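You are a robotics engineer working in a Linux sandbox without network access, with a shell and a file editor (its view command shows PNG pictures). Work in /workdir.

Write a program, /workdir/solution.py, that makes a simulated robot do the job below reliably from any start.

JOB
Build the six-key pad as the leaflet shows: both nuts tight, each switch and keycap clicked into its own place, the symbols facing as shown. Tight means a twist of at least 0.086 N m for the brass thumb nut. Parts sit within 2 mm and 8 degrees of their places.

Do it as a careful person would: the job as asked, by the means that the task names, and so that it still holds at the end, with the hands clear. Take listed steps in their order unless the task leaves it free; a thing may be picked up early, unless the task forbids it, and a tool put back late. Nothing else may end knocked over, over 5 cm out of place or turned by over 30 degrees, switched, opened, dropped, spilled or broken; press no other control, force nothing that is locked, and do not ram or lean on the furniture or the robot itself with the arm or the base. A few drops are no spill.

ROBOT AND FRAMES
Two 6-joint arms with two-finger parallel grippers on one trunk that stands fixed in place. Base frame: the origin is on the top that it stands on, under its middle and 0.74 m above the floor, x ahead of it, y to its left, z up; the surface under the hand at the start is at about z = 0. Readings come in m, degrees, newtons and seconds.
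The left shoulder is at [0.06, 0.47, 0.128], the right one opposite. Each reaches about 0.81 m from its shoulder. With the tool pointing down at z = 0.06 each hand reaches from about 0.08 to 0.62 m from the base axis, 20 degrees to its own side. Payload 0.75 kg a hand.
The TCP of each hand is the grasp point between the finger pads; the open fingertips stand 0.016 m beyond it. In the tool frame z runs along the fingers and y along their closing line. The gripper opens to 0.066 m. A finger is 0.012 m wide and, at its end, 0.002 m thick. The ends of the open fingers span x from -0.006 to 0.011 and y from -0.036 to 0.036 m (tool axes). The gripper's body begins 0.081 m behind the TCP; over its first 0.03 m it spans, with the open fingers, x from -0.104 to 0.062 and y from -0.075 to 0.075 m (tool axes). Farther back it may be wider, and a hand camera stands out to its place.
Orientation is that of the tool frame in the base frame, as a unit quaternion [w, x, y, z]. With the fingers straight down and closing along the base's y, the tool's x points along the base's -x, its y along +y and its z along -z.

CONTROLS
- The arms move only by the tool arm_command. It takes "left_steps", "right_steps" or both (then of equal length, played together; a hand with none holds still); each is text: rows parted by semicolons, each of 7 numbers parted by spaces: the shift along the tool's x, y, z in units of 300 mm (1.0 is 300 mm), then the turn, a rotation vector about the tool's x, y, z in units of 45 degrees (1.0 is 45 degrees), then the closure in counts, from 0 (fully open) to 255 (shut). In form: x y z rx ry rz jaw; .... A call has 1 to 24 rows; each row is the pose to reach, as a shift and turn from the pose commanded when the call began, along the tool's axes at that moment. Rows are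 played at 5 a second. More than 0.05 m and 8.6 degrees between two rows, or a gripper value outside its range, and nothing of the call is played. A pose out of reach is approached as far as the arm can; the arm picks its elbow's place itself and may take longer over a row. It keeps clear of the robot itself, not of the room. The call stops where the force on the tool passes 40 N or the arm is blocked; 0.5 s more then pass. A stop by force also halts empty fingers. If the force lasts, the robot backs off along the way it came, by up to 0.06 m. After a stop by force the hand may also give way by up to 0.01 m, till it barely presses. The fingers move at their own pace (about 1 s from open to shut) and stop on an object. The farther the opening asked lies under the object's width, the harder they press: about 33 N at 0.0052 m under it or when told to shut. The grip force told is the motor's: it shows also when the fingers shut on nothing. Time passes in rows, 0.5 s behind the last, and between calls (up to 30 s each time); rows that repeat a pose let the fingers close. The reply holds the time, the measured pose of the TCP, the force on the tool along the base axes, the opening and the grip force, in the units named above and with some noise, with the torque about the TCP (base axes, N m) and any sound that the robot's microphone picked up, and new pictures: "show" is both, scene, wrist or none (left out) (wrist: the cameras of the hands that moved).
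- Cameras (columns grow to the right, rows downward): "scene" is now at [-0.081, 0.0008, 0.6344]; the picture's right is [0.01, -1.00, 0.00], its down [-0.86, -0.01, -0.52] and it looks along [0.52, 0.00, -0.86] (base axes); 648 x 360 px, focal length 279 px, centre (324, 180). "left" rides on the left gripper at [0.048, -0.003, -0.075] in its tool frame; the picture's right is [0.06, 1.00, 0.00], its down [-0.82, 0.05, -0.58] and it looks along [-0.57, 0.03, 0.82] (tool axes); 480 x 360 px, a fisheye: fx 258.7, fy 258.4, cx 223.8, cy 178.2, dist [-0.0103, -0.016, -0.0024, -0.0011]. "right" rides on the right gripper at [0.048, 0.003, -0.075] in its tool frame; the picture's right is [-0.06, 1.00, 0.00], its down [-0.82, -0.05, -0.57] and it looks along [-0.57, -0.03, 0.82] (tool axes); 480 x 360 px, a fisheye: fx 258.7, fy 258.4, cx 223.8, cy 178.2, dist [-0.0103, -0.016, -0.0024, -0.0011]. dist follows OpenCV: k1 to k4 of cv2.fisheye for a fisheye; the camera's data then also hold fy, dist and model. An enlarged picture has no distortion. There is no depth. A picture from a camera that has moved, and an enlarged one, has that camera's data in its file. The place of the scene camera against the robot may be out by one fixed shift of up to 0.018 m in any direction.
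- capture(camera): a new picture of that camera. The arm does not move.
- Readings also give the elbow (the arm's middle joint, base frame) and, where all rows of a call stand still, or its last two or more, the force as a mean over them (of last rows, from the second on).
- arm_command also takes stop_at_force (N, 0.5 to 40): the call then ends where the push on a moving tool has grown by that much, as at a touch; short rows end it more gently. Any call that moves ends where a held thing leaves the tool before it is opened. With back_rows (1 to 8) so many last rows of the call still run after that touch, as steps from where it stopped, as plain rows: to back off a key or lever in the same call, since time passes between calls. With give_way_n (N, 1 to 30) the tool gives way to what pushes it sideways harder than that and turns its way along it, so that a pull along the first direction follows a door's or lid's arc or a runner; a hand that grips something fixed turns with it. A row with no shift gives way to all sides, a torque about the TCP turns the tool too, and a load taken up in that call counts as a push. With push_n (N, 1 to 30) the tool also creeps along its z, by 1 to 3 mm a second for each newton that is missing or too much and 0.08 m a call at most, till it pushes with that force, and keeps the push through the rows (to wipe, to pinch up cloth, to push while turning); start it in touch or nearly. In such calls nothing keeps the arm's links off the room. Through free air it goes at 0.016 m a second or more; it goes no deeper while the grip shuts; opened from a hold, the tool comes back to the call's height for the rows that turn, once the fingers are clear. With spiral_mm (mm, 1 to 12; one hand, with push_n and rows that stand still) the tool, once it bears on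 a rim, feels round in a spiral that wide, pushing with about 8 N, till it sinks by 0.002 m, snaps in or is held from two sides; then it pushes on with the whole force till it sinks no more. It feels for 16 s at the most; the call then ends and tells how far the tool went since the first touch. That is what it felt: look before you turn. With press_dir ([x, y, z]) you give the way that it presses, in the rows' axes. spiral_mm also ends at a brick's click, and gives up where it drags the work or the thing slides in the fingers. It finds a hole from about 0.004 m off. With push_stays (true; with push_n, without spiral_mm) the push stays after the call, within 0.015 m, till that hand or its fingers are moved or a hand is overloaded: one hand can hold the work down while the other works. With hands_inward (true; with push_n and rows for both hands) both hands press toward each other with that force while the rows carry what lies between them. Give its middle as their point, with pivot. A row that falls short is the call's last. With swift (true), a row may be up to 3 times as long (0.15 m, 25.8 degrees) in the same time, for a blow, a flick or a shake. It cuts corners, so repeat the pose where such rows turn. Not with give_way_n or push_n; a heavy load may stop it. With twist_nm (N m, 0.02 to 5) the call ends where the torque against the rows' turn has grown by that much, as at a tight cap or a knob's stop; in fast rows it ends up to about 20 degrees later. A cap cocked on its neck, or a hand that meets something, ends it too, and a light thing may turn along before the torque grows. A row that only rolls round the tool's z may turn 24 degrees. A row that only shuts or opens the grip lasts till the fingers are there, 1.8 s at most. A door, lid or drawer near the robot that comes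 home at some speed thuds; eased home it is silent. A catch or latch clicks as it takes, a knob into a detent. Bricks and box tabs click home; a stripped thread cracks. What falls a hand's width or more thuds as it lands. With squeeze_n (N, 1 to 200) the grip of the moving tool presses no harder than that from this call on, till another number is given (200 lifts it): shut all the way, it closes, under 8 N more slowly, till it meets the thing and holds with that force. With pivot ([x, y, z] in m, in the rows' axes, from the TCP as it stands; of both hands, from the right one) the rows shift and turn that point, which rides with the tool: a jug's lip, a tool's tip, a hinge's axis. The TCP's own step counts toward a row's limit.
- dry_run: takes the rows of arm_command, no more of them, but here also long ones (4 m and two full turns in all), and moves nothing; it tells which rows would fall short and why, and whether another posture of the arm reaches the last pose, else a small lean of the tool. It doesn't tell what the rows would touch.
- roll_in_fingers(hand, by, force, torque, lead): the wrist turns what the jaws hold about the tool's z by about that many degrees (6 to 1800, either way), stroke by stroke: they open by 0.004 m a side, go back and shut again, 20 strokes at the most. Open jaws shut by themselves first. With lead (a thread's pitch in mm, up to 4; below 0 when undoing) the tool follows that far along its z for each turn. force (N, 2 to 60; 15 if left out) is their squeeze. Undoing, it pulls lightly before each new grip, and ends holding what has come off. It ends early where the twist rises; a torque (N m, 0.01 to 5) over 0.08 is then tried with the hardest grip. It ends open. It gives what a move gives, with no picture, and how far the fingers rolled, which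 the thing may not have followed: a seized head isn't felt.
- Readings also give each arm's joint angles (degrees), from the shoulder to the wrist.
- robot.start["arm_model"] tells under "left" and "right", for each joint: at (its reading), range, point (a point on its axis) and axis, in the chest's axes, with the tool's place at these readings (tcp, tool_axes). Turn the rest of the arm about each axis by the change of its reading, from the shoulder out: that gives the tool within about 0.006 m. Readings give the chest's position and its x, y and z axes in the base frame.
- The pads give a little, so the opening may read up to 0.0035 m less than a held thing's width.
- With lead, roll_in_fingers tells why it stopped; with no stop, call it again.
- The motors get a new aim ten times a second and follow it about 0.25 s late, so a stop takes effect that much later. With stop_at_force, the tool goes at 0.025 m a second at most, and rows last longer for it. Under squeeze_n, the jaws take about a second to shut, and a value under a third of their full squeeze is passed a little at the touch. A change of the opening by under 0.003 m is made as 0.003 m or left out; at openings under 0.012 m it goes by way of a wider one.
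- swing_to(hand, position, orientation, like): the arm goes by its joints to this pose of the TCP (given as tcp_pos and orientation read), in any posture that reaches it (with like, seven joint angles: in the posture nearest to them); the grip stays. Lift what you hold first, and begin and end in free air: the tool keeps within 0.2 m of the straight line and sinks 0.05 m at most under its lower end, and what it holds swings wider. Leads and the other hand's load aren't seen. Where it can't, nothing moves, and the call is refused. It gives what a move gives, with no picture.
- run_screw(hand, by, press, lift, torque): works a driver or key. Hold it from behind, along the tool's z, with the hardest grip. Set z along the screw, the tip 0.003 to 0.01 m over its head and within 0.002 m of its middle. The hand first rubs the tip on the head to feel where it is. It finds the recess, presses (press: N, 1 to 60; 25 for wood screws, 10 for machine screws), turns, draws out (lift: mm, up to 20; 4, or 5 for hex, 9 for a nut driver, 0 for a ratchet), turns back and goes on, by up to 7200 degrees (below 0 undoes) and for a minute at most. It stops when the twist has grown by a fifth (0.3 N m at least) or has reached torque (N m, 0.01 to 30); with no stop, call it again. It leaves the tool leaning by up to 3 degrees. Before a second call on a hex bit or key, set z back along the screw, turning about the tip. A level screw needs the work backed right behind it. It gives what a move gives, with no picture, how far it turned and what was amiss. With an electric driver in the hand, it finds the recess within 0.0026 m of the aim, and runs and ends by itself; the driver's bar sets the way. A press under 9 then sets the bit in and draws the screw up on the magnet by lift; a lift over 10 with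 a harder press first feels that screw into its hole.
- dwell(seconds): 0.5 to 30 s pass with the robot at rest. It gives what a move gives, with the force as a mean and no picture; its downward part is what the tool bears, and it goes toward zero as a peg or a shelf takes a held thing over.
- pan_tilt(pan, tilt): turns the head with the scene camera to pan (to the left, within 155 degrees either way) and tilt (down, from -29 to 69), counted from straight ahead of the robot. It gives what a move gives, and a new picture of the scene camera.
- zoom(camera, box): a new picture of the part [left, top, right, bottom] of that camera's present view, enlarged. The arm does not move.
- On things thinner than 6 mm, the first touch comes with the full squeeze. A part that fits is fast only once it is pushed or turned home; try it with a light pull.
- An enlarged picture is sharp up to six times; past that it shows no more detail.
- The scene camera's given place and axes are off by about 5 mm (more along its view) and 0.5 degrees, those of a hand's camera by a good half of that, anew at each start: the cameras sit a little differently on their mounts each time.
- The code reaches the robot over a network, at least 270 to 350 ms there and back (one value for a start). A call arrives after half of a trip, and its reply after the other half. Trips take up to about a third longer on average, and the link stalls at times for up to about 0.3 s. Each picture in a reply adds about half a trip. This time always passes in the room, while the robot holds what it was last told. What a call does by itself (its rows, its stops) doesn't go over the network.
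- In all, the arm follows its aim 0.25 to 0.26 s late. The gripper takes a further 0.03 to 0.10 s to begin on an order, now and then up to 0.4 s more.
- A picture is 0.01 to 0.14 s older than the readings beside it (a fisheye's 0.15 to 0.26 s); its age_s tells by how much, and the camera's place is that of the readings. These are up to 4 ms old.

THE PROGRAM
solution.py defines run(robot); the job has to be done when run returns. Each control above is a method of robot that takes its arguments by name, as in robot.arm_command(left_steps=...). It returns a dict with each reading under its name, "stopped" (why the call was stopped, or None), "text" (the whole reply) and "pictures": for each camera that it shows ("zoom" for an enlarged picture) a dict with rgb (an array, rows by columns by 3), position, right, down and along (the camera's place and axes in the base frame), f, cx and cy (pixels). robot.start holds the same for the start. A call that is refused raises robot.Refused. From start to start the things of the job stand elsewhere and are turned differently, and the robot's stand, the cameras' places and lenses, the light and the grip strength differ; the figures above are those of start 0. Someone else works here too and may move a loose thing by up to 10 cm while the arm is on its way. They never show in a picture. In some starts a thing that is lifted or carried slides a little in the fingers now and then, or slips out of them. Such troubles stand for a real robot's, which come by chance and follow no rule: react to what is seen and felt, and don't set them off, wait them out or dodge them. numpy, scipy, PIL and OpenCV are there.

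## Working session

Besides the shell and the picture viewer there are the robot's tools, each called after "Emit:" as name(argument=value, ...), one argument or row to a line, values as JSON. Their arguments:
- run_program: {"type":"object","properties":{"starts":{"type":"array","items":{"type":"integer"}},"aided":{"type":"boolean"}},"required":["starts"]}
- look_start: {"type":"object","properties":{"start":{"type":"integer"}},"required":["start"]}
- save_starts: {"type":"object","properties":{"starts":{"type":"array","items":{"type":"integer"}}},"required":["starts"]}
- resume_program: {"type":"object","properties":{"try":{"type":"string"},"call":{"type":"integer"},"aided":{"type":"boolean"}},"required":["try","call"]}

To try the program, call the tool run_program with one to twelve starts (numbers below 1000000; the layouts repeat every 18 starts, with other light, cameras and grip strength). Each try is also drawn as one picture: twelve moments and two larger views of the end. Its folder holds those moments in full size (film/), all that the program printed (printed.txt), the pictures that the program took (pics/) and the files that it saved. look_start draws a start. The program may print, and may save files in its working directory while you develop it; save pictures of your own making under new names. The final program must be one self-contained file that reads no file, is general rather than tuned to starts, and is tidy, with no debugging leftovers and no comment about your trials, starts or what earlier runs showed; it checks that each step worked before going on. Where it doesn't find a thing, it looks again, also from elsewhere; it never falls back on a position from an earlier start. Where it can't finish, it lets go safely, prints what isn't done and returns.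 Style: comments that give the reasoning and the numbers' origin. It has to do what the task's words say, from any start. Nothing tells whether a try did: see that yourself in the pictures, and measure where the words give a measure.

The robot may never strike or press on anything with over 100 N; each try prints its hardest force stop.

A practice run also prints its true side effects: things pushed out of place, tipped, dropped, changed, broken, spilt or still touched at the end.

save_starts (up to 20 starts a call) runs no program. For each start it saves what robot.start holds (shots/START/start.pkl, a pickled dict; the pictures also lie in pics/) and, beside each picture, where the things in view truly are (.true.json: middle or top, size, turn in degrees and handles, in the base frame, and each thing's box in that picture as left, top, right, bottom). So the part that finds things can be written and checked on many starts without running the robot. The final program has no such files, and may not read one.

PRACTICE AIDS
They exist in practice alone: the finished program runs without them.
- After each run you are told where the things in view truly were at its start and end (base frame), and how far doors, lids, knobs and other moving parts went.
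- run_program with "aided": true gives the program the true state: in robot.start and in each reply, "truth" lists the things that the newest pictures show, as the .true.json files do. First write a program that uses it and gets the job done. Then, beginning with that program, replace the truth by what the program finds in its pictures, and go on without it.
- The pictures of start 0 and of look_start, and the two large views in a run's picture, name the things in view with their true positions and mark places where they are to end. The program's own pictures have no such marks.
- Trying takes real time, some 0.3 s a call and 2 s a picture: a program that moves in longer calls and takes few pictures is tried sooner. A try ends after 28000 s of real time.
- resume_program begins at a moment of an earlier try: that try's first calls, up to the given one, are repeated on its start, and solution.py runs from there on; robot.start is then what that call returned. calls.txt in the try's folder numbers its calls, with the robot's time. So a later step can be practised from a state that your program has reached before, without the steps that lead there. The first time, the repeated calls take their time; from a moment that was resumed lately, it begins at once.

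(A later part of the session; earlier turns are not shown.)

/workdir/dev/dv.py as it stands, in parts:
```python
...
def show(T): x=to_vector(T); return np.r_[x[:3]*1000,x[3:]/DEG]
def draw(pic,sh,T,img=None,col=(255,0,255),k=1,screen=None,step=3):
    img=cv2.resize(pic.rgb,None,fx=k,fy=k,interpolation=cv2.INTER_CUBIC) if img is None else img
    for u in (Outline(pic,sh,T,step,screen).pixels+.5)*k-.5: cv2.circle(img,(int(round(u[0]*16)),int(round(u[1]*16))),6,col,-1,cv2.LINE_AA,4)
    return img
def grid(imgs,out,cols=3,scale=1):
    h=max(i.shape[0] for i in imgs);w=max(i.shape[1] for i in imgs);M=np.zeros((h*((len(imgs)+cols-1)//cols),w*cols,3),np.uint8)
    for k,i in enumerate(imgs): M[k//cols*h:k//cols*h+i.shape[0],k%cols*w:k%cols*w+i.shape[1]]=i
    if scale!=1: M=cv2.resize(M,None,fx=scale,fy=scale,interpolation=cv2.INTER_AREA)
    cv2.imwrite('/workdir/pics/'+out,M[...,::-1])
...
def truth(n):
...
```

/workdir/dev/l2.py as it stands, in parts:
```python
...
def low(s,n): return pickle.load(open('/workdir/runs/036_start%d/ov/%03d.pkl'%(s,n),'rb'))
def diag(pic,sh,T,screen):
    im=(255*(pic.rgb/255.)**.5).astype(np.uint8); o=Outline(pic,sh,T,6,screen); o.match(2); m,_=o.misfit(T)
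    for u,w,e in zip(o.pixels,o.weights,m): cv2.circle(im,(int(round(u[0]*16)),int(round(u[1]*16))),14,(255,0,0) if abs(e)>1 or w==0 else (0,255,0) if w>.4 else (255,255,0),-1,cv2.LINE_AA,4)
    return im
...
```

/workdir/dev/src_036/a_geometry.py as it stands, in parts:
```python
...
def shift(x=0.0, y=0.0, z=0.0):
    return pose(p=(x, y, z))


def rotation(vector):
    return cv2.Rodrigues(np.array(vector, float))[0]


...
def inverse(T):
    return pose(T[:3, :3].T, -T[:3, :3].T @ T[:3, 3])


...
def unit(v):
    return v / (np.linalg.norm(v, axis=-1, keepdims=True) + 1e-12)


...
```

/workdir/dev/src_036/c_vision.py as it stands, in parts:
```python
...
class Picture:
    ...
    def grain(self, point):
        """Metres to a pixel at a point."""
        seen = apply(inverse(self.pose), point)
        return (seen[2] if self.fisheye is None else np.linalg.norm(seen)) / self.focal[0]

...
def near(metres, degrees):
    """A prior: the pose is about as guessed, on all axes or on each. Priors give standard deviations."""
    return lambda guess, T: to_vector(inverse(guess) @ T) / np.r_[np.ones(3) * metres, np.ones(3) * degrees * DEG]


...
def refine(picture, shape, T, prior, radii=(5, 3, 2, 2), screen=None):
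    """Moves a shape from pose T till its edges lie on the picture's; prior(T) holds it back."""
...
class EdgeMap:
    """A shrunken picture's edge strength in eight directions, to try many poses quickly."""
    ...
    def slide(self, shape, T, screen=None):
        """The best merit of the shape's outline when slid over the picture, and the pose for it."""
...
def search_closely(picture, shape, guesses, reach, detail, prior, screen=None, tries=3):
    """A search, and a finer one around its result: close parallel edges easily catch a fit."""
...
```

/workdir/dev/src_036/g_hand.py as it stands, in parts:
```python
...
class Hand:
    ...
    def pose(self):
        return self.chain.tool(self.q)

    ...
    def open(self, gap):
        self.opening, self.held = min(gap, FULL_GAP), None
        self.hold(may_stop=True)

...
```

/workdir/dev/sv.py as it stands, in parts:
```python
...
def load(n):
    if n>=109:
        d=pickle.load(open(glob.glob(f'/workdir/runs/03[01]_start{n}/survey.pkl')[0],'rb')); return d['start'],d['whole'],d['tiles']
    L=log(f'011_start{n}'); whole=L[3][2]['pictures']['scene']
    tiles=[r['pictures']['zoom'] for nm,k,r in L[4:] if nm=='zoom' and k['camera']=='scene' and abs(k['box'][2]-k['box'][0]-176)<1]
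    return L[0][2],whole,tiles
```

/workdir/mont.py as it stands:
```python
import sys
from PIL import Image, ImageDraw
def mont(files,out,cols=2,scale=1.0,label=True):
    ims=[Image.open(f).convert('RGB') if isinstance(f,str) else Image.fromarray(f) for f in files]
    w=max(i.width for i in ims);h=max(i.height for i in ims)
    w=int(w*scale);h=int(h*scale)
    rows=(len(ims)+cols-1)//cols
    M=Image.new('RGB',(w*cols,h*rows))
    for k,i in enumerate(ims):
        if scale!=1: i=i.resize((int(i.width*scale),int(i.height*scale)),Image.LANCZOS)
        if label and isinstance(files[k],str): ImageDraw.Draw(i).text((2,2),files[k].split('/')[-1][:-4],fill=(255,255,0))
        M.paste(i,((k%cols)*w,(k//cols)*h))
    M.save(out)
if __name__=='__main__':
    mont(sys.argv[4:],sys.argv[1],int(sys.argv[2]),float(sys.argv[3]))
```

```bash
cd /workdir; cat dev/trial.py dev/e3.py dev/l2.py dev/c4.py dev/ed.py; cat solution.py
```

```text
"""dev wrapper: logs every step of src/k_job.py into trace.txt and saves overlays"""
import sys,time,traceback,os,pickle,builtins
sys.path.insert(0,'/workdir/dev')
SRC=os.environ.get('SRC','/workdir/src')
from dv import *
import k_job,j_skills,i_sight,h_plan,g_hand,f_survey
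from k_job import *
MODS=[k_job,j_skills,i_sight,h_plan,g_hand,f_survey]
F=None; S={'n':0,'t':0,'pic':0,'depth':0,'truth':{}}
def L(*a):
    F.write('[%4d %6.1f] '%(S['n'],S['t'])+'  '*S['depth']+' '.join(str(x) for x in a)+'\n'); F.flush()
class Spy:
    def __init__(s,robot): s._r=robot; s.start=robot.start; s.Refused=robot.Refused
    def __getattr__(s,name):
        def f(**k):
            if S['t']>S.get('limit',1e9) or S.get('troubles',0)>S.get('most',99) or os.path.exists('/workdir/dev/STOP'): S['limit']=1e9; S['most']=99; raise Enough()
            try: r=getattr(s._r,name)(**k)
            except s.Refused as e: L('REFUSED',name,e); raise
            S['n']+=1; S['t']=r.get('time',S['t'])
            if 'left_wrist_force' in r: S['last']=r
            t=r.get('truth')
            if t:
                S['now']=t if isinstance(t,list) else t['things']
                for x in S['now']: S['truth'][x['name']]=x
            extra=[l for l in r.get('text','').split('\n') if l and not l.startswith(('time','left_','right_','chest','head ','head_','left joints','right joints'))] if name not in('zoom','capture','pan_tilt') else [l for l in r.get('text','').split('\n') if l.startswith('heard')]
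            if extra: L('*',name,[e.replace('; the commanded pose is now the measured one','') for e in extra])
            return r
        return f
def patch(name,after=None,before=None):
    orig=getattr(k_job,name)
    def f(*a,**k):
        if before: before(*a,**k)
        S['depth']+=1
        try: r=orig(*a,**k)
        finally: S['depth']-=1
        if after: after(r,*a,**k)
        return r
    for m in MODS:
        if hasattr(m,name): setattr(m,name,f)
def method(cls,name,after=None,before=None,indent=1):
    orig=getattr(cls,name)
    def f(*a,**k):
        if before: before(*a,**k)
        S['depth']+=indent
        try: r=orig(*a,**k)
        finally: S['depth']-=indent
        if after: after(r,*a,**k)
        return r
    setattr(cls,name,f)
def overlay(pic,shape,T,screen):
    S['pic']+=1; os.makedirs('ov',exist_ok=True)
    im=pic.rgb if T is None else draw(pic,shape,T,screen=screen,step=6)
    cv2.imwrite('ov/%03d.jpg'%S['pic'],im[...,::-1],[cv2.IMWRITE_JPEG_QUALITY,85]); return S['pic']
def fit_done(r,pic,shape,stages,screen):
    S['lastpic']=pic
    S['fit']='ov%d %s'%(overlay(pic,shape,r.pose if r else stages[0][0][0],screen),'%.2f/%d'%(r.share,r.count) if r else 'NONE')
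    if r is None or r.share<.68:
        L('LOW',S['fit']); pickle.dump((pic,shape,[(g,re) for g,re,_ in stages],screen),open('ov/%03d.pkl'%S['pic'],'wb'))
def frc(h): r=S['last']; return 'F%s Tz%.2f gap%.1f'%(r[h.side+'_wrist_force'],r[h.side+'_wrist_torque'][2],h.gap)
def off(part,pad): seat=pad@part.seat; return '%s aside %.2f h %.2f'%(show(inverse(seat)@part.like(part.pose,seat)),*(x*1e3 for x in part.standing(part.pose,pad)))
def keep(key): return lambda h,*a,**k: S.__setitem__(key,{'T':a[0].pose if a and hasattr(a[0],'shape') else None,'G':h.grasp,'B':h.room.base.pose})
def col(p):
    if not isinstance(p,Piece): return ''
    pic=S['lastpic']; med=np.median(pic.smooth.reshape(-1,3)[::7],axis=0)+1
    c=colour_seen(pic,np.broadcast_to(med,pic.smooth.shape),p,p.pose); return 'colour %s med %s misfit %.1f'%(c.round(0),med.round(0),colour_misfit(c,p.colour))
class Enough(BaseException): pass
def number(): return int(os.getcwd().rstrip('/').split('start')[-1].split('/')[0]) if 'start' in os.getcwd() else -1
def install():
    patch('best_fit',fit_done)
    patch('sight_loose',lambda r,h,p,re:L('loose',S['fit'],show(inverse(S['a']['T'])@p.pose),'at',p.pose[:3,3]*1e3,'tilt %.0f'%tilt(p.pose),col(p)),keep('a'))
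    patch('sight_held',lambda r,h,*a:L('held',S['fit'],show(inverse(S['b']['G'])@h.grasp),'gap %.1f'%h.gap),keep('b'))
    patch('sight_pad',lambda r,h,p:L('pad',S['fit'],show(inverse(S['c']['B']@p.seat)@r@p.seat)),keep('c'))
    patch('sight_layers',lambda r,h:L('LAYERS',S['fit'],show(inverse(h.room.base.pose)@r@h.room.base.pose)[[0,1,5]]))
    patch('sight_whole',lambda r,h:L('whole',show(inverse(S['d']['B'])@h.room.base.pose)),keep('d'))
    patch('sight_both',lambda r,h:L('both',off(h.held,r),frc(h)))
    patch('sight_seated',lambda r,h,p:L('seated',p.name,S['fit'],off(p,r)))
    patch('choose_grasp',lambda g,H,p:L('grasp',None if g is None else '%s %s %.1f open %.0f %s'%(g.hand.side,g.purpose,g.cost,g.opening,g.tool[:3,3]*1e3)))
    patch('choose_spot',lambda T,H,h,rest:L('spot',T[:3,3]*1e3,rest))
    patch('close_on',lambda r,h,*a:L('closed',frc(h)))
    patch('free_roll',lambda r,*a:L('roll range',r))
    patch('stroke',lambda r,h,d,s,tw:L('stroke',round(d),s,tw,r,'spin %.0f'%h.spin,frc(h)))
    patch('click_home',lambda r,h:L('click',r,frc(h)))
    patch('calibrate',lambda r,s:L('cal',len(s),r[-1].round(1),'max',r.max().round(1),[c.chain.offsets for c in {s[-1].camera} if hasattr(c,'chain')]))
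    method(Hand,'settle',lambda r,h,g,*a,**k:L('settle',show(inverse(g)@h.pose)))
    method(Hand,'press',lambda r,h,g,*a,**k:L('press',a,frc(h),((h.pose[:3,3]-g[:3,3])*1e3)))
    method(Hand,'travel',lambda r,h,g,*a,**k:L('travel',h.side,g[:3,3]*1e3,h.q.round(0)))
    method(Hand,'find_fingers',lambda r,h:L('fingers',h.camera[:3,3]*1e3))
    method(Job,'advance',None,lambda j,p:L('=====',p.name,'cpu %.0f'%time.process_time()))
    method(Job,'survey',lambda r,j,**k:L('survey missing',[t.name for t in [j.room.base,j.room.tray,*j.room.stands,*j.room.parts] if t.pose is None],'base',None if j.room.base.pose is None else show(j.room.base.pose)))
    method(Job,'free_hands',None,lambda j:L('free hands'))
    method(Job,'hunt',None,lambda j,t:L('hunt',t.name))
    method(Job,'look_over',None,lambda j:L('look over'))
    method(Job,'__init__',lambda r,j,robot:S.__setitem__('job',j))
    def say(*a): S['troubles']=S.get('troubles',0)+1; L('PRINT',*a); builtins.print('%.0fs'%S['t'],*[str(x)[:150] for x in a])
    k_job.print=say
def main(robot,body=None,limit=1e9,most=99):
    S.update(limit=limit,most=most)
    global F; F=open('trace.txt','w'); install(); t0=time.time(); R=Spy(robot)
    try: (body or k_job.run)(R)
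    except Enough: L('ENOUGH'); print('stopped early; mounted',sum(p.mounted for p in S['job'].room.parts))
    except Exception: L(traceback.format_exc()); print(traceback.format_exc()[-600:])
    S.update(limit=1e9,most=99); t=robot.capture(camera='scene').get('truth'); pickle.dump(t if isinstance(t,list) or t is None else t['things'],open('truth_end.pkl','wb'))
    print('sim %.0f s, real %.0f s, cpu %.0f s, calls %d'%(S['t'],time.time()-t0,time.process_time(),S['n']))
"""mode N: the real order; mode S: no nuts, switch and cap by turns"""
import trial
from trial import *
def layers(job,tag):
    with suppress(Trouble):
        plate=job.room.parts[1]; T=job.room.base.pose@plate.seat; g=best_grasp(job.hands,plate,T,'move')
        job.go(g.hand,T@g.tool@shift(z=-BACK),g.opening); L('check',tag); k_job.sight_layers(g.hand); k_job.sight_whole(g.hand); k_job.sight_pad(g.hand,plate)
def body(R,quick):
    job=Job(R); P=job.room.parts; job.look_over_=job.look_over; job.look_over=lambda:None
    try:
        job.prepare(); job.build(P[:2]); layers(job,'plate')
        if quick:
            with suppress(Trouble): job.line_up()
            k_job.TRIES=2; n=trial.number()
            for i in np.roll(np.arange(6),n):
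                with suppress(Trouble): job.build([P[4+i],P[10+i]])
        else:
            job.build(P[2:3]); layers(job,'nut 1'); job.build(P[3:4]); layers(job,'nut 2'); k_job.TRIES=3; job.build(P[4:])
    except Trouble as t: k_job.print('gave up',t)
from rp import *
def low(s,n): return pickle.load(open('/workdir/runs/036_start%d/ov/%03d.pkl'%(s,n),'rb'))
def diag(pic,sh,T,screen):
    im=(255*(pic.rgb/255.)**.5).astype(np.uint8); o=Outline(pic,sh,T,6,screen); o.match(2); m,_=o.misfit(T)
    for u,w,e in zip(o.pixels,o.weights,m): cv2.circle(im,(int(round(u[0]*16)),int(round(u[1]*16))),14,(255,0,0) if abs(e)>1 or w==0 else (0,255,0) if w>.4 else (255,255,0),-1,cv2.LINE_AA,4)
    return im
if __name__=='__main__':
  ims=[]
  for s,n in ((106,64),(106,68),(106,69),(101,96),(100,70),(106,117)):
    pic,sh,st,screen=low(s,n)
    f=search_closely(pic,sh,st[0][0],3*MM,.7*MM,near(3*MM,8),screen)
    g=np.linalg.norm(pic.smooth[:,1:]-pic.smooth[:,:-1],axis=2)*4/np.sqrt(pic.smooth[:,1:].mean(2)+8)
    print(s,n,'%.2f'%f.share,show(inverse(st[0][0][1])@f.pose),np.percentile(g,[25,50,75,90]))
    ims.append(diag(pic,sh,f.pose,screen))
  grid(ims,'m1.png',3)
from rp import *
D=pickle.load(open('caps.pkl','rb'))
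K=8; N=12*K; g=(np.arange(N)+.5)/K-6; X,Y=np.meshgrid(g,g); P=np.c_[X.ravel(),Y.ravel(),np.full(N*N,CAP_HEIGHT)]*MM
def mask(name):
    m=np.zeros((N,N),np.float32)
    for o in SYMBOLS[name]: cv2.fillPoly(m,[np.round((np.array(o)[:,:2]+6)*K-.5).astype(np.int32)],1)
    return m
def make(n,base,top,h,tb,tp,tw,db,dp,dw,dm,sq,ml,mw,pl,pw,sz):
    s=Shape().prism(rect(base,base,0),rect(top,top,h))
    tri=lambda b,p,w:[(b,-w),(p,0),(b,w)]
    S={'teal':[tri(tb,tp,tw)],'grey':[tri(-db,dm,dw),tri(dm,dp,dw)],'white':[tri(db,-dm,dw),tri(-dm,-dp,dw)],'orange':[rect(sq,sq,0)],'black':[rect(ml,mw,0)],'pink':[plus(pl,pw,0)]}[n]
    for o in S: s.loop(np.c_[np.array(o)[:,:2],np.full(len(o),h+sz)])
    return s
G=[]
for name,pic,T,sh in D:
    n=name.split()[0]
    cs=[abs(np.corrcoef(cv2.remap(pic.rgb,pic.project(apply(T@turn('z',y),P)).reshape(N,N,2).astype(np.float32),None,cv2.INTER_LINEAR).mean(2).ravel(),mask(n).ravel())[0,1]) for y in range(0,360,90)]
    G.append(dict(pics=[(pic,n)],T=T@turn('z',90*int(np.argmax(cs)))))
par=dict(base=18,top=15.5,h=11,tb=-3,tp=4.2,tw=3.7,db=4.9,dp=4.9,dw=3.7,dm=0,sq=6.4,ml=8.7,mw=2,pl=8.6,pw=2,sz=0)
par=bundle(G,make,par,[k for k in par if k!='base'],rounds=(5,4,3,2))
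pickle.dump((G,par),open('caps2.pkl','wb'))
grid([draw(g['pics'][0][0],make(g['pics'][0][1],**par),g['T'],step=6) for g in G[1::8]],'m1.png',4,.8)
"""small edit helpers"""
def sub(f,a,b,n=1):
    s=open(f).read(); assert s.count(a)>=1,(f,a); assert n!=1 or s.count(a)==1,(f,a,s.count(a)); open(f,'w').write(s.replace(a,b))
def between(f,a,b,new):
    s=open(f).read(); i=s.index(a); j=s.index(b,i) if b else len(s); open(f,'w').write(s[:i]+new+s[j:])
import sys; sys.path.insert(0,'/workdir/dev')
import trial,e3
def run(robot):
    n=trial.number(); print('n',n)
    trial.main(robot,lambda R:e3.body(R,n in(100,101,106,114,117,108)),limit=1350,most=9)
```

```bash
cd /workdir/dev; cat dv.py rp.py | head -120; cat > y1.py <<'E'
from dv import *
for n in range(100,118):
    try: t=truth(n)
    except Exception as e: print(n,e); continue
    if n==100: print(t if not isinstance(t,dict) else list(t.items())[:3])
E
python y1.py | cut -c1-900; ls ../shots | tr '\n' ' '
```

```text
"""dev helpers"""
import sys,pickle,json,glob,os
sys.path.insert(0,'/workdir/src')
from c_vision import *
np.set_printoptions(precision=2,suppress=True,linewidth=200)
def show(T): x=to_vector(T); return np.r_[x[:3]*1000,x[3:]/DEG]
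def draw(pic,sh,T,img=None,col=(255,0,255),k=1,screen=None,step=3):
    img=cv2.resize(pic.rgb,None,fx=k,fy=k,interpolation=cv2.INTER_CUBIC) if img is None else img
    for u in (Outline(pic,sh,T,step,screen).pixels+.5)*k-.5: cv2.circle(img,(int(round(u[0]*16)),int(round(u[1]*16))),6,col,-1,cv2.LINE_AA,4)
    return img
def grid(imgs,out,cols=3,scale=1):
    h=max(i.shape[0] for i in imgs);w=max(i.shape[1] for i in imgs);M=np.zeros((h*((len(imgs)+cols-1)//cols),w*cols,3),np.uint8)
    for k,i in enumerate(imgs): M[k//cols*h:k//cols*h+i.shape[0],k%cols*w:k%cols*w+i.shape[1]]=i
    if scale!=1: M=cv2.resize(M,None,fx=scale,fy=scale,interpolation=cv2.INTER_AREA)
    cv2.imwrite('/workdir/pics/'+out,M[...,::-1])
def log(run): return pickle.load(open(glob.glob(f'/workdir/runs/{run}*/log.pkl')[0],'rb'))
def truth(n):
    out={}
    for m in (n%18,n%18+18,n%18+36):
        for f in glob.glob(f'/workdir/shots/{m}/pics/*.true.json'):
            for t in json.load(open(f))['things']:
                k=t['name']
                if k in out and np.linalg.norm(np.subtract(out[k]['centre'],t['centre']))>.01: k+='2'
                out[k]=t
    return out
def tcp(r,s):
    q=r[s+'_orientation']; return pose(Rotation.from_quat([*q[1:],q[0]]).as_matrix(),r[s+'_tcp_pos'])
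def bundle(groups,make,par,free,rounds=(4,3,2),prior=None,pw=0.3,screen=None):
    """groups: list of dict(pics=[(pic,arg)],T=pose,T0=); make(arg,**par)->Shape. Linearised joint solve."""
    for r in rounds:
        for it in range(2):
            H=np.eye(len(free))*pw**2; g=np.zeros(len(free)); back=[]; shares=[]
            for G in groups:
                Js=[];Ps=[];rs=[];ws=[]
                for pic,arg in G['pics']:
                    sh=make(arg,**par); o=Outline(pic,sh,G['T'],screen=G.get('screen'))
                    if len(o.points)<5: continue
                    o.match(r); res,J=o.misfit(G['T']); e=sh.edges[o.edge]; d=e[:,3:6]-e[:,:3]; t=((o.points-e[:,:3])*d).sum(1)/(d*d).sum(1)
                    cols=[]
                    for k in free:
                        key=(str(arg),k)
                        e2=make(arg,**{**par,k:par[k]+1e-3}).edges[o.edge]
                        dp=(e2[:,:3]+(e2[:,3:6]-e2[:,:3])*t[:,None]-o.points)/1e-3
                        cols.append((J[:,:3]*dp).sum(1))
                    Js.append(J);Ps.append(np.stack(cols,1));rs.append(res);ws.append(o.weights/(1+(res/max(.5,r*.3))**2)); shares.append(np.mean((np.abs(res)<1)*np.minimum(1,o.weights/.4)))
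                J,P,res,w=map(np.concatenate,(Js,Ps,rs,ws))
                L=np.diag(1/np.array(prior or (.05,.05,.05,1,1,1))**2)*10
                A=J.T@(J*w[:,None])+L; b=J.T@(res*w)-(L@to_vector(inverse(G['T0'])@G['T']) if 'T0' in G else 0); Bm=J.T@(P*w[:,None]); Ai=np.linalg.inv(A)
                H+=P.T@(P*w[:,None])-Bm.T@Ai@Bm; g+=P.T@(res*w)-Bm.T@Ai@b; back.append((Ai,b,Bm))
            x=np.linalg.solve(H,g); par={**par,**{k:par[k]+v for k,v in zip(free,x)}}
            for G,(Ai,b,Bm) in zip(groups,back): G['T']=G['T']@from_vector(Ai@(b-Bm@x))
    print({k:(round(float(par[k]),2),round(float(s),2)) for k,s in zip(free,np.sqrt(np.diag(np.linalg.inv(H))))},'share',np.round(np.percentile(shares,[0,25,50,100]),2))
    return par
"""pictures of a run by call number"""
from dv import *
from e_things import *
def loadpic(f):
    d=json.load(open(f[:-4]+'.json')); d['rgb']=cv2.imread(f)[...,::-1].copy(); return Picture(d)
def picmap(d):
    calls=[int(l.split()[0]) for l in open(d+'/calls.txt') if l.split()[-1] in('zoom','capture','pan_tilt')]
    fs=sorted(glob.glob(d+'/pics/*.png'),key=lambda f:int(os.path.basename(f).split('_')[0]))[3:]
    return dict(zip(calls,fs))
[('keypad base', {'name': 'keypad base', 'centre': [0.308, 0.095, 0.016], 'size': [0.19, 0.084, 0.031], 'yaw': -90.0, 'tilt': 0, 'foot_top_z': [0.0, 0.031], 'box': [54, 8, 183, 93]}), ('keypad circuit board', {'name': 'keypad circuit board', 'centre': [0.367, 0.305, 0.016], 'size': [0.17, 0.05, 0.005], 'yaw': -90.0, 'tilt': 0, 'foot_top_z': [0.014, 0.019], 'box': [194, 77, 313, 124]}), ('switch plate', {'name': 'switch plate', 'centre': [0.402, -0.097, 0.003], 'size': [0.17, 0.032, 0.005], 'yaw': -85.0, 'tilt': 0, 'foot_top_z': [0.0, 0.005], 'box': [4, 85, 71, 120]})]
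0 1 10 11 12 13 14 15 16 17 18 19 2 20 21 22 23 24 25 26 27 28 29 3 30 31 32 33 34 38 4 5 56 6 7 74 8 9 
```

```bash
cd /workdir/dev; cat > y1.py <<'E'
from dv import *
for n in range(18):
    t=truth(n); print(n,[t[k]['yaw'] if k in t else None for k in('keypad base','keypad circuit board','switch plate')])
E
python y1.py; cd ..; python mont.py pics/m1.png 1 1.5 start0/pics/000_scene.png; ls pics | head -50
```

```text
0 [-2.0, -90.0, -98.0]
1 [-94.0, -97.0, -90.0]
2 [89.0, -87.0, -70.0]
3 [-87.0, -74.0, -99.0]
4 [-84.0, -90.0, -91.0]
5 [78.0, -88.0, -95.0]
6 [14.0, -90.0, -87.0]
7 [47.0, -85.0, -73.0]
8 [20.0, -92.0, -90.0]
9 [-90.0, -84.0, -90.0]
10 [-90.0, -90.0, -85.0]
11 [-113.0, -97.0, -102.0]
12 [-175.0, -76.0, -89.0]
13 [-120.0, -91.0, -90.0]
14 [4.0, -95.0, -102.0]
15 [-88.0, -91.0, -89.0]
16 [-93.0, -85.0, -84.0]
17 [-83.0, -90.0, -96.0]
b1.png
b2.png
b3.png
leaf.png
m.png
m1.png
s1.png
s10.png
s12.png
s13.png
s2_0.png
s2_1.png
s2_2.png
s3.png
s5a.png
s5b.png
s5c.png
s6a.png
s6b.png
s7.png
s8.png
s9.png
side.png
t.png
```

View /workdir/pics/leaf.png

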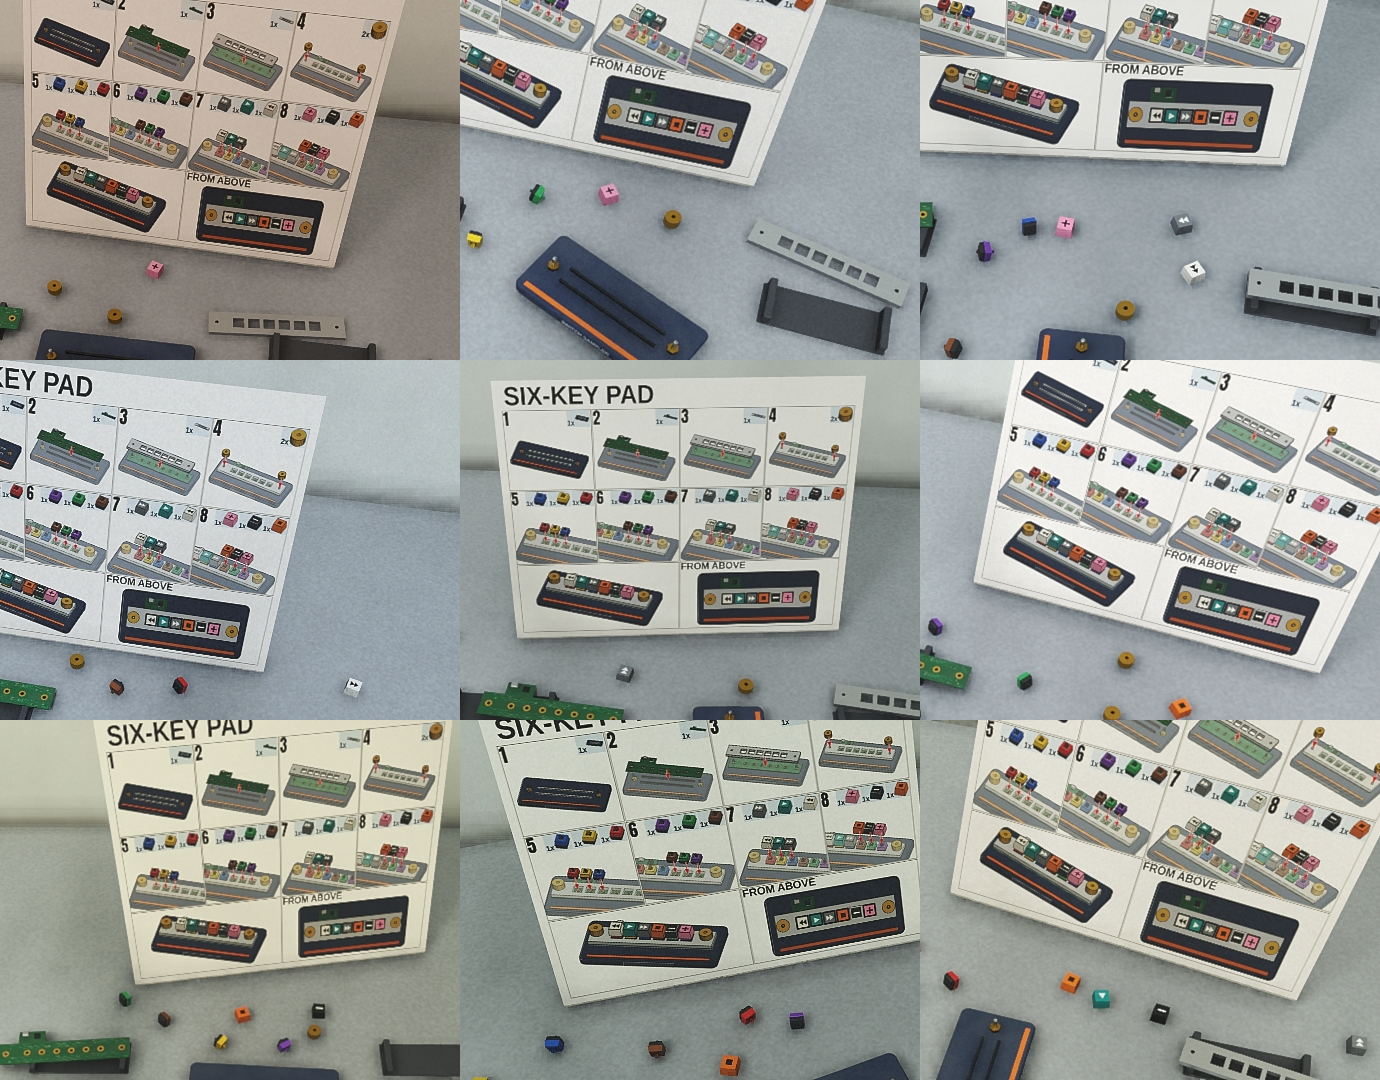

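```bash
cd /workdir/dev; cat > l3.py <<'E'
from l2 import *
cases=((106,64),(106,65),(106,68),(106,69),(101,96),(100,70),(106,117))
ims=[]
for s,n in cases:
    pic,sh,st,screen=low(s,n)
    G=st[0][0][1]
    f=search_closely(pic,sh,st[0][0],3*MM,.7*MM,near(3*MM,8),screen)
    g=refine(pic,sh,G,partial(near(1*MM,3),G),(10,6,4,3,2,2),screen)
    print(s,n,pic.rgb.shape,'grain %.3f'%(pic.grain(G[:3,3])*1e3),'search %.2f'%f.share,show(inverse(G)@f.pose),'direct %.2f'%g.share,show(inverse(G)@g.pose))
    im=(255*(pic.rgb/255.)**.5).astype(np.uint8)
    ims+= [im,diag(pic,sh,g.pose,screen)]
grid(ims[:12],'m1.png',4,.8)
E
python l3.py
```

```text
106 64 (480, 480, 3) grain 0.067 search 0.43 [ 1.05  0.28  1.08 -0.38 -2.13  0.56] direct 0.36 [ 0.89  0.08  0.87 -0.11 -0.74  0.29]
106 65 (480, 480, 3) grain 0.067 search 0.54 [-0.13  0.26 -0.7   0.3   0.44  0.21] direct 0.44 [ 0.84  0.25  0.79 -0.02 -1.36  0.5 ]
106 68 (480, 480, 3) grain 0.067 search 0.50 [ 1.81 -0.7  -2.06 -2.74 -3.13 -0.51] direct 0.39 [-1.21 -0.21  2.48 -0.7   3.29  0.37]
106 69 (480, 480, 3) grain 0.067 search 0.45 [ 1.78 -0.73 -2.08 -2.83 -2.96 -0.55] direct 0.41 [-1.17  0.    2.32  0.44  3.31  0.78]
101 96 (480, 480, 3) grain 0.071 search 0.43 [-1.85 -0.72  2.71 -2.12  3.1  -1.24] direct 0.66 [ 0.02  0.02 -0.07  0.08  0.08  0.11]
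100 70 (480, 480, 3) grain 0.066 search 0.56 [ 0.51  0.03 -0.15  0.16  0.39  0.13] direct 0.58 [ 0.39  0.03 -0.11  0.12  0.32  0.11]
106 117 (480, 480, 3) grain 0.067 search 0.56 [-1.63  0.28 -0.93  0.03 -0.15  0.09] direct 0.24 [-0.33  0.05 -0.42 -0.48  1.53 -2.11]
```

View /workdir/pics/m1.png

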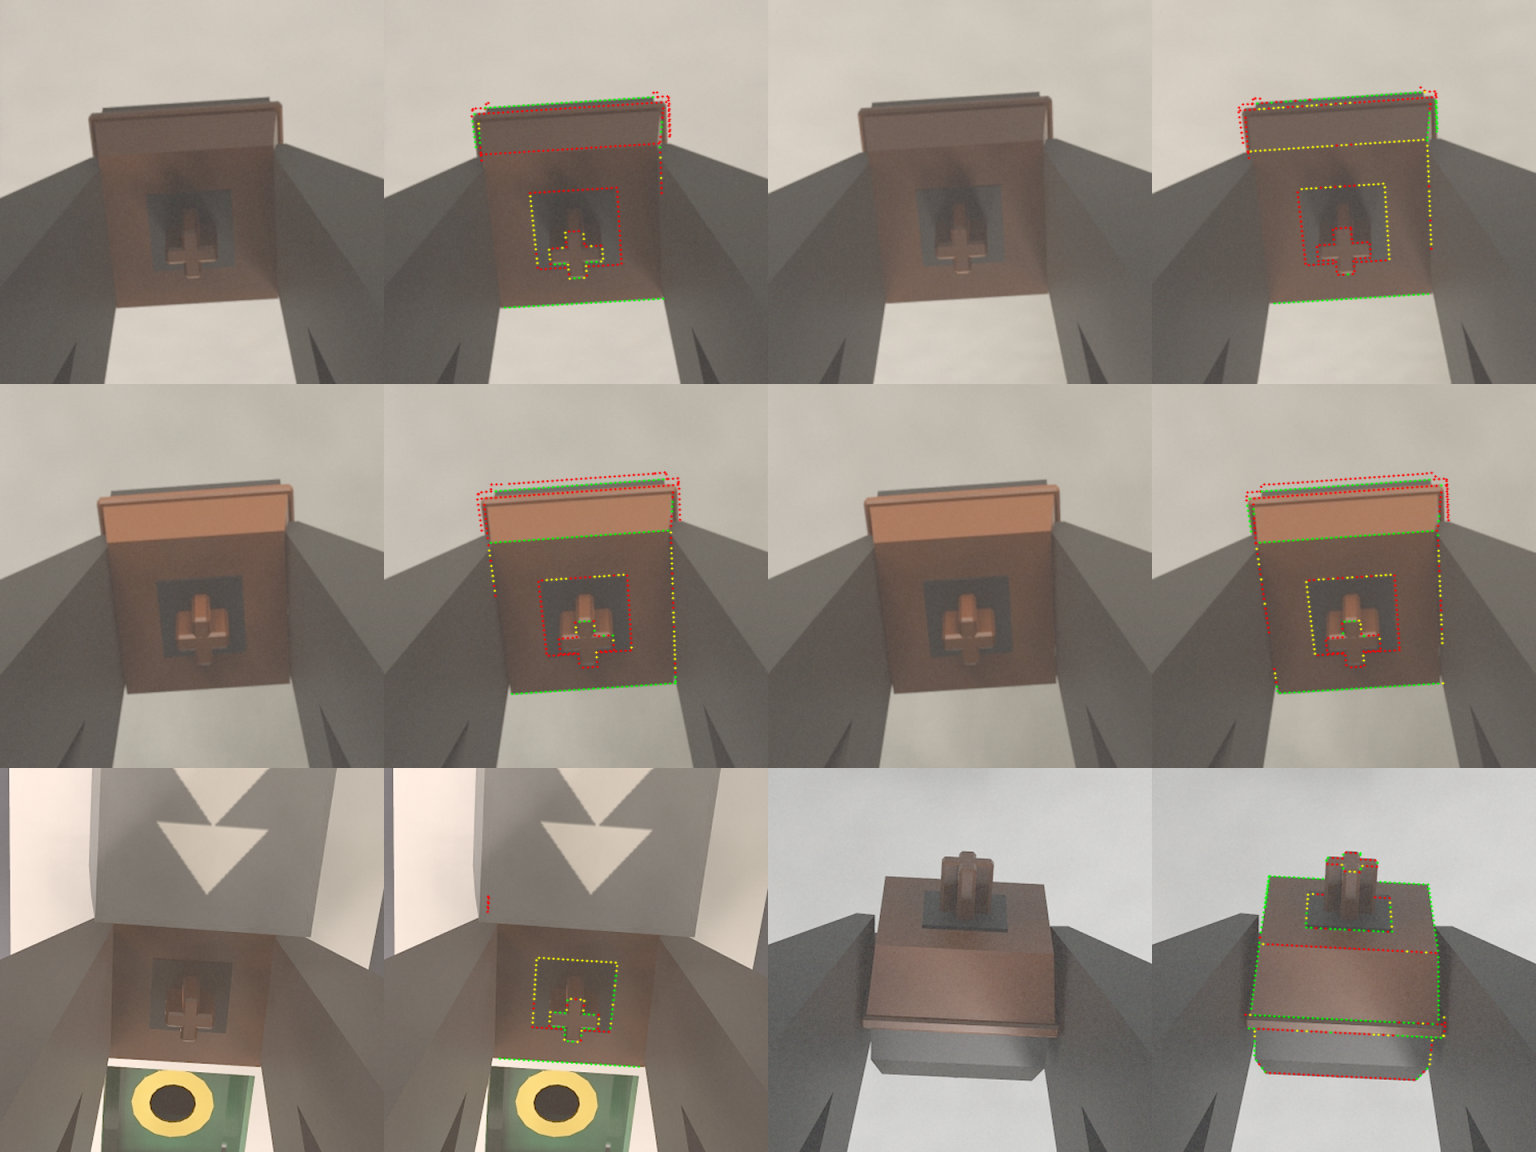

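```bash
cd /workdir/dev; cat > l4.py <<'E'
from l2 import *
import time
cases=((106,64),(106,65),(106,68),(106,69),(101,96),(100,70),(106,117))
ims=[]; rng=np.random.default_rng(0); B={}
for s,n in cases:
    pic,sh,st,screen=low(s,n)
    G=st[0][0][1]
    e=EdgeMap(pic,3,40)
    sight=unit(G[:3,3]-pic.pose[:3,3]); ax=pic.pose[:3,0]
    t=time.time()
    R=[e.slide(sh,shift(*sight*d*MM)@pose(rotation(ax*a*DEG)@G[:3,:3],G[:3,3]),screen) for d in np.arange(-6,6.1,1.5) for a in range(-12,13,2)]
    R.sort(key=lambda r:-r[0]); t=time.time()-t
    F=[refine(pic,sh,T,partial(near(3*MM,8),G),(6,4,3,2,2),screen) for m,T in R[:12]]
    print(s,n,'%.2fs'%t,np.array([m for m,T in R[:12]]),np.array([f.share for f in F]))
    f=max(F,key=lambda f:f.share); print('   ',show(inverse(G)@f.pose)); B[s,n]=f.pose
    ims+= [diag(pic,sh,f.pose,screen)]
pickle.dump(B,open('l4.pkl','wb'))
grid(ims,'m1.png',4,.8)
E
python l4.py
```

```text
106 64 0.28s [0.58 0.56 0.56 0.56 0.56 0.56 0.55 0.55 0.54 0.54 0.53 0.52] [0.43 0.38 0.43 0.54 0.54 0.41 0.4  0.36 0.41 0.41 0.54 0.54]
    [-0.15  0.28 -0.8   0.32  0.22  0.22]
106 65 0.30s [0.6  0.59 0.58 0.58 0.57 0.57 0.56 0.56 0.56 0.56 0.54 0.54] [0.46 0.43 0.46 0.46 0.42 0.4  0.55 0.41 0.42 0.46 0.49 0.47]
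    [-0.11  0.25 -0.68  0.31  0.31  0.22]
106 68 0.29s [0.71 0.7  0.7  0.7  0.69 0.69 0.69 0.69 0.68 0.67 0.67 0.66] [0.47 0.46 0.61 0.62 0.61 0.62 0.47 0.61 0.46 0.62 0.61 0.46]
    [ 0.17 -0.27  0.39 -0.52  0.46  0.44]
106 69 0.30s [0.7  0.7  0.7  0.69 0.69 0.69 0.69 0.68 0.67 0.67 0.67 0.65] [0.61 0.61 0.61 0.61 0.61 0.47 0.47 0.61 0.46 0.47 0.61 0.61]
    [ 0.21 -0.29  0.26 -0.6   0.46  0.36]
101 96 0.57s [0.54 0.54 0.53 0.53 0.53 0.53 0.52 0.52 0.52 0.51 0.51 0.51] [0.68 0.68 0.69 0.68 0.69 0.68 0.69 0.68 0.68 0.68 0.68 0.69]
    [ 0.17  0.06 -0.3   0.34 -0.12  0.26]
100 70 0.29s [0.68 0.66 0.65 0.64 0.63 0.62 0.62 0.61 0.61 0.61 0.6  0.6 ] [0.56 0.55 0.55 0.55 0.55 0.74 0.65 0.56 0.55 0.64 0.56 0.74]
    [ 0.17  0.03 -0.05  0.04 -0.07  0.07]
106 117 0.40s [0.58 0.57 0.56 0.56 0.55 0.55 0.54 0.52 0.51 0.51 0.51 0.5 ] [0.56 0.56 0.56 0.56 0.57 0.56 0.56 0.51 0.56 0.57 0.56 0.57]
    [-1.63  0.28 -0.93  0.03 -0.15  0.1 ]
```

View /workdir/pics/m1.png

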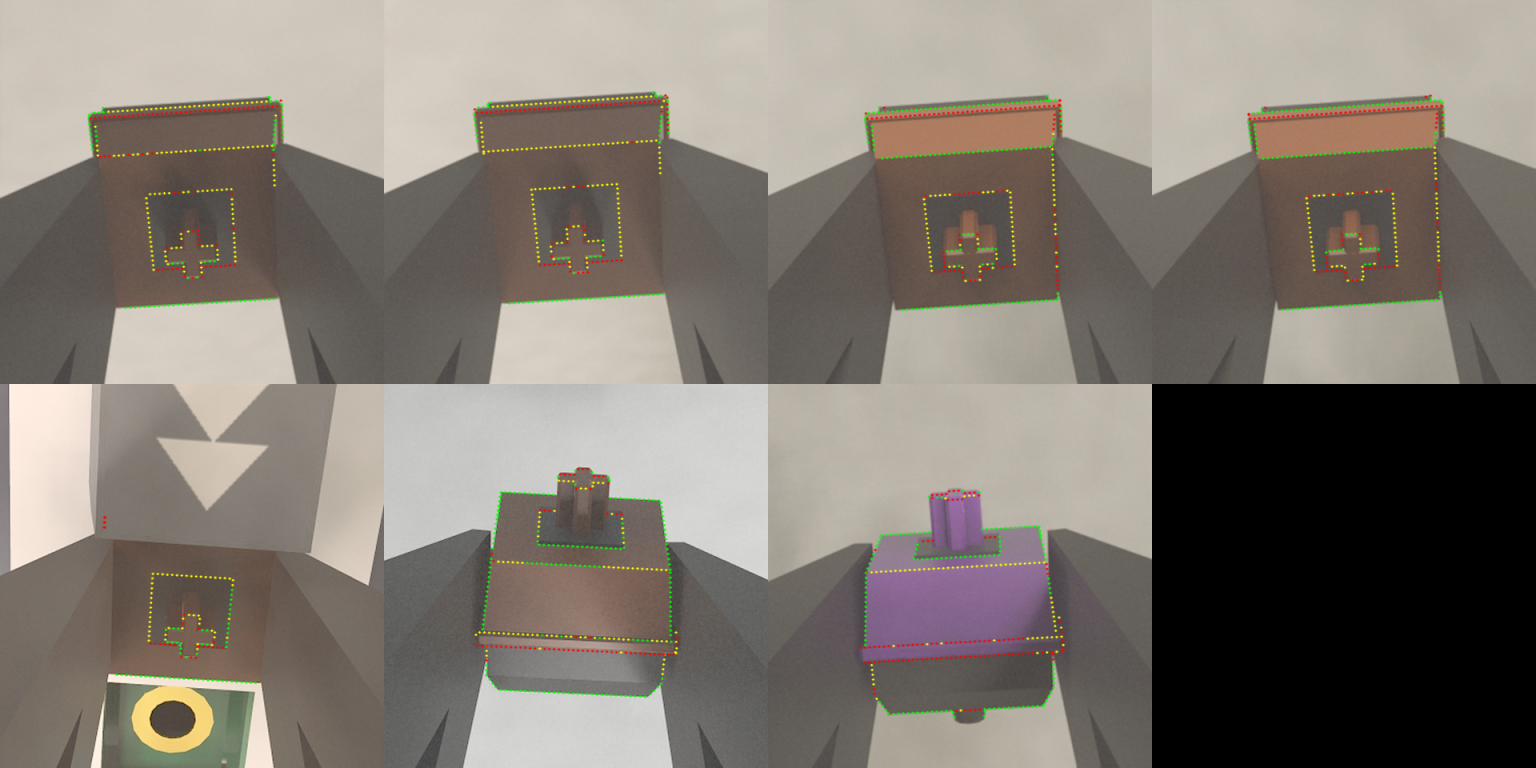

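```bash
cd /workdir/dev; cat > l5.py <<'E'
from l2 import *
B=pickle.load(open('l4.pkl','rb')); ims=[]
for (s,n),(x0,y0) in (((106,68),(250,110)),((100,70),(250,270)),((106,117),(250,290))):
    pic,sh,st,screen=low(s,n); k=4
    im=cv2.resize((255*(pic.rgb/255.)**.5).astype(np.uint8),None,fx=k,fy=k,interpolation=cv2.INTER_CUBIC)
    im=draw(pic,sh,B[s,n],im,(0,255,0),k,screen,3)
    ims.append(im[y0*k:(y0+140)*k,x0*k:(x0+130)*k])
grid(ims,'m1.png',3)
E
python l5.py
```

```text
(no output)
```

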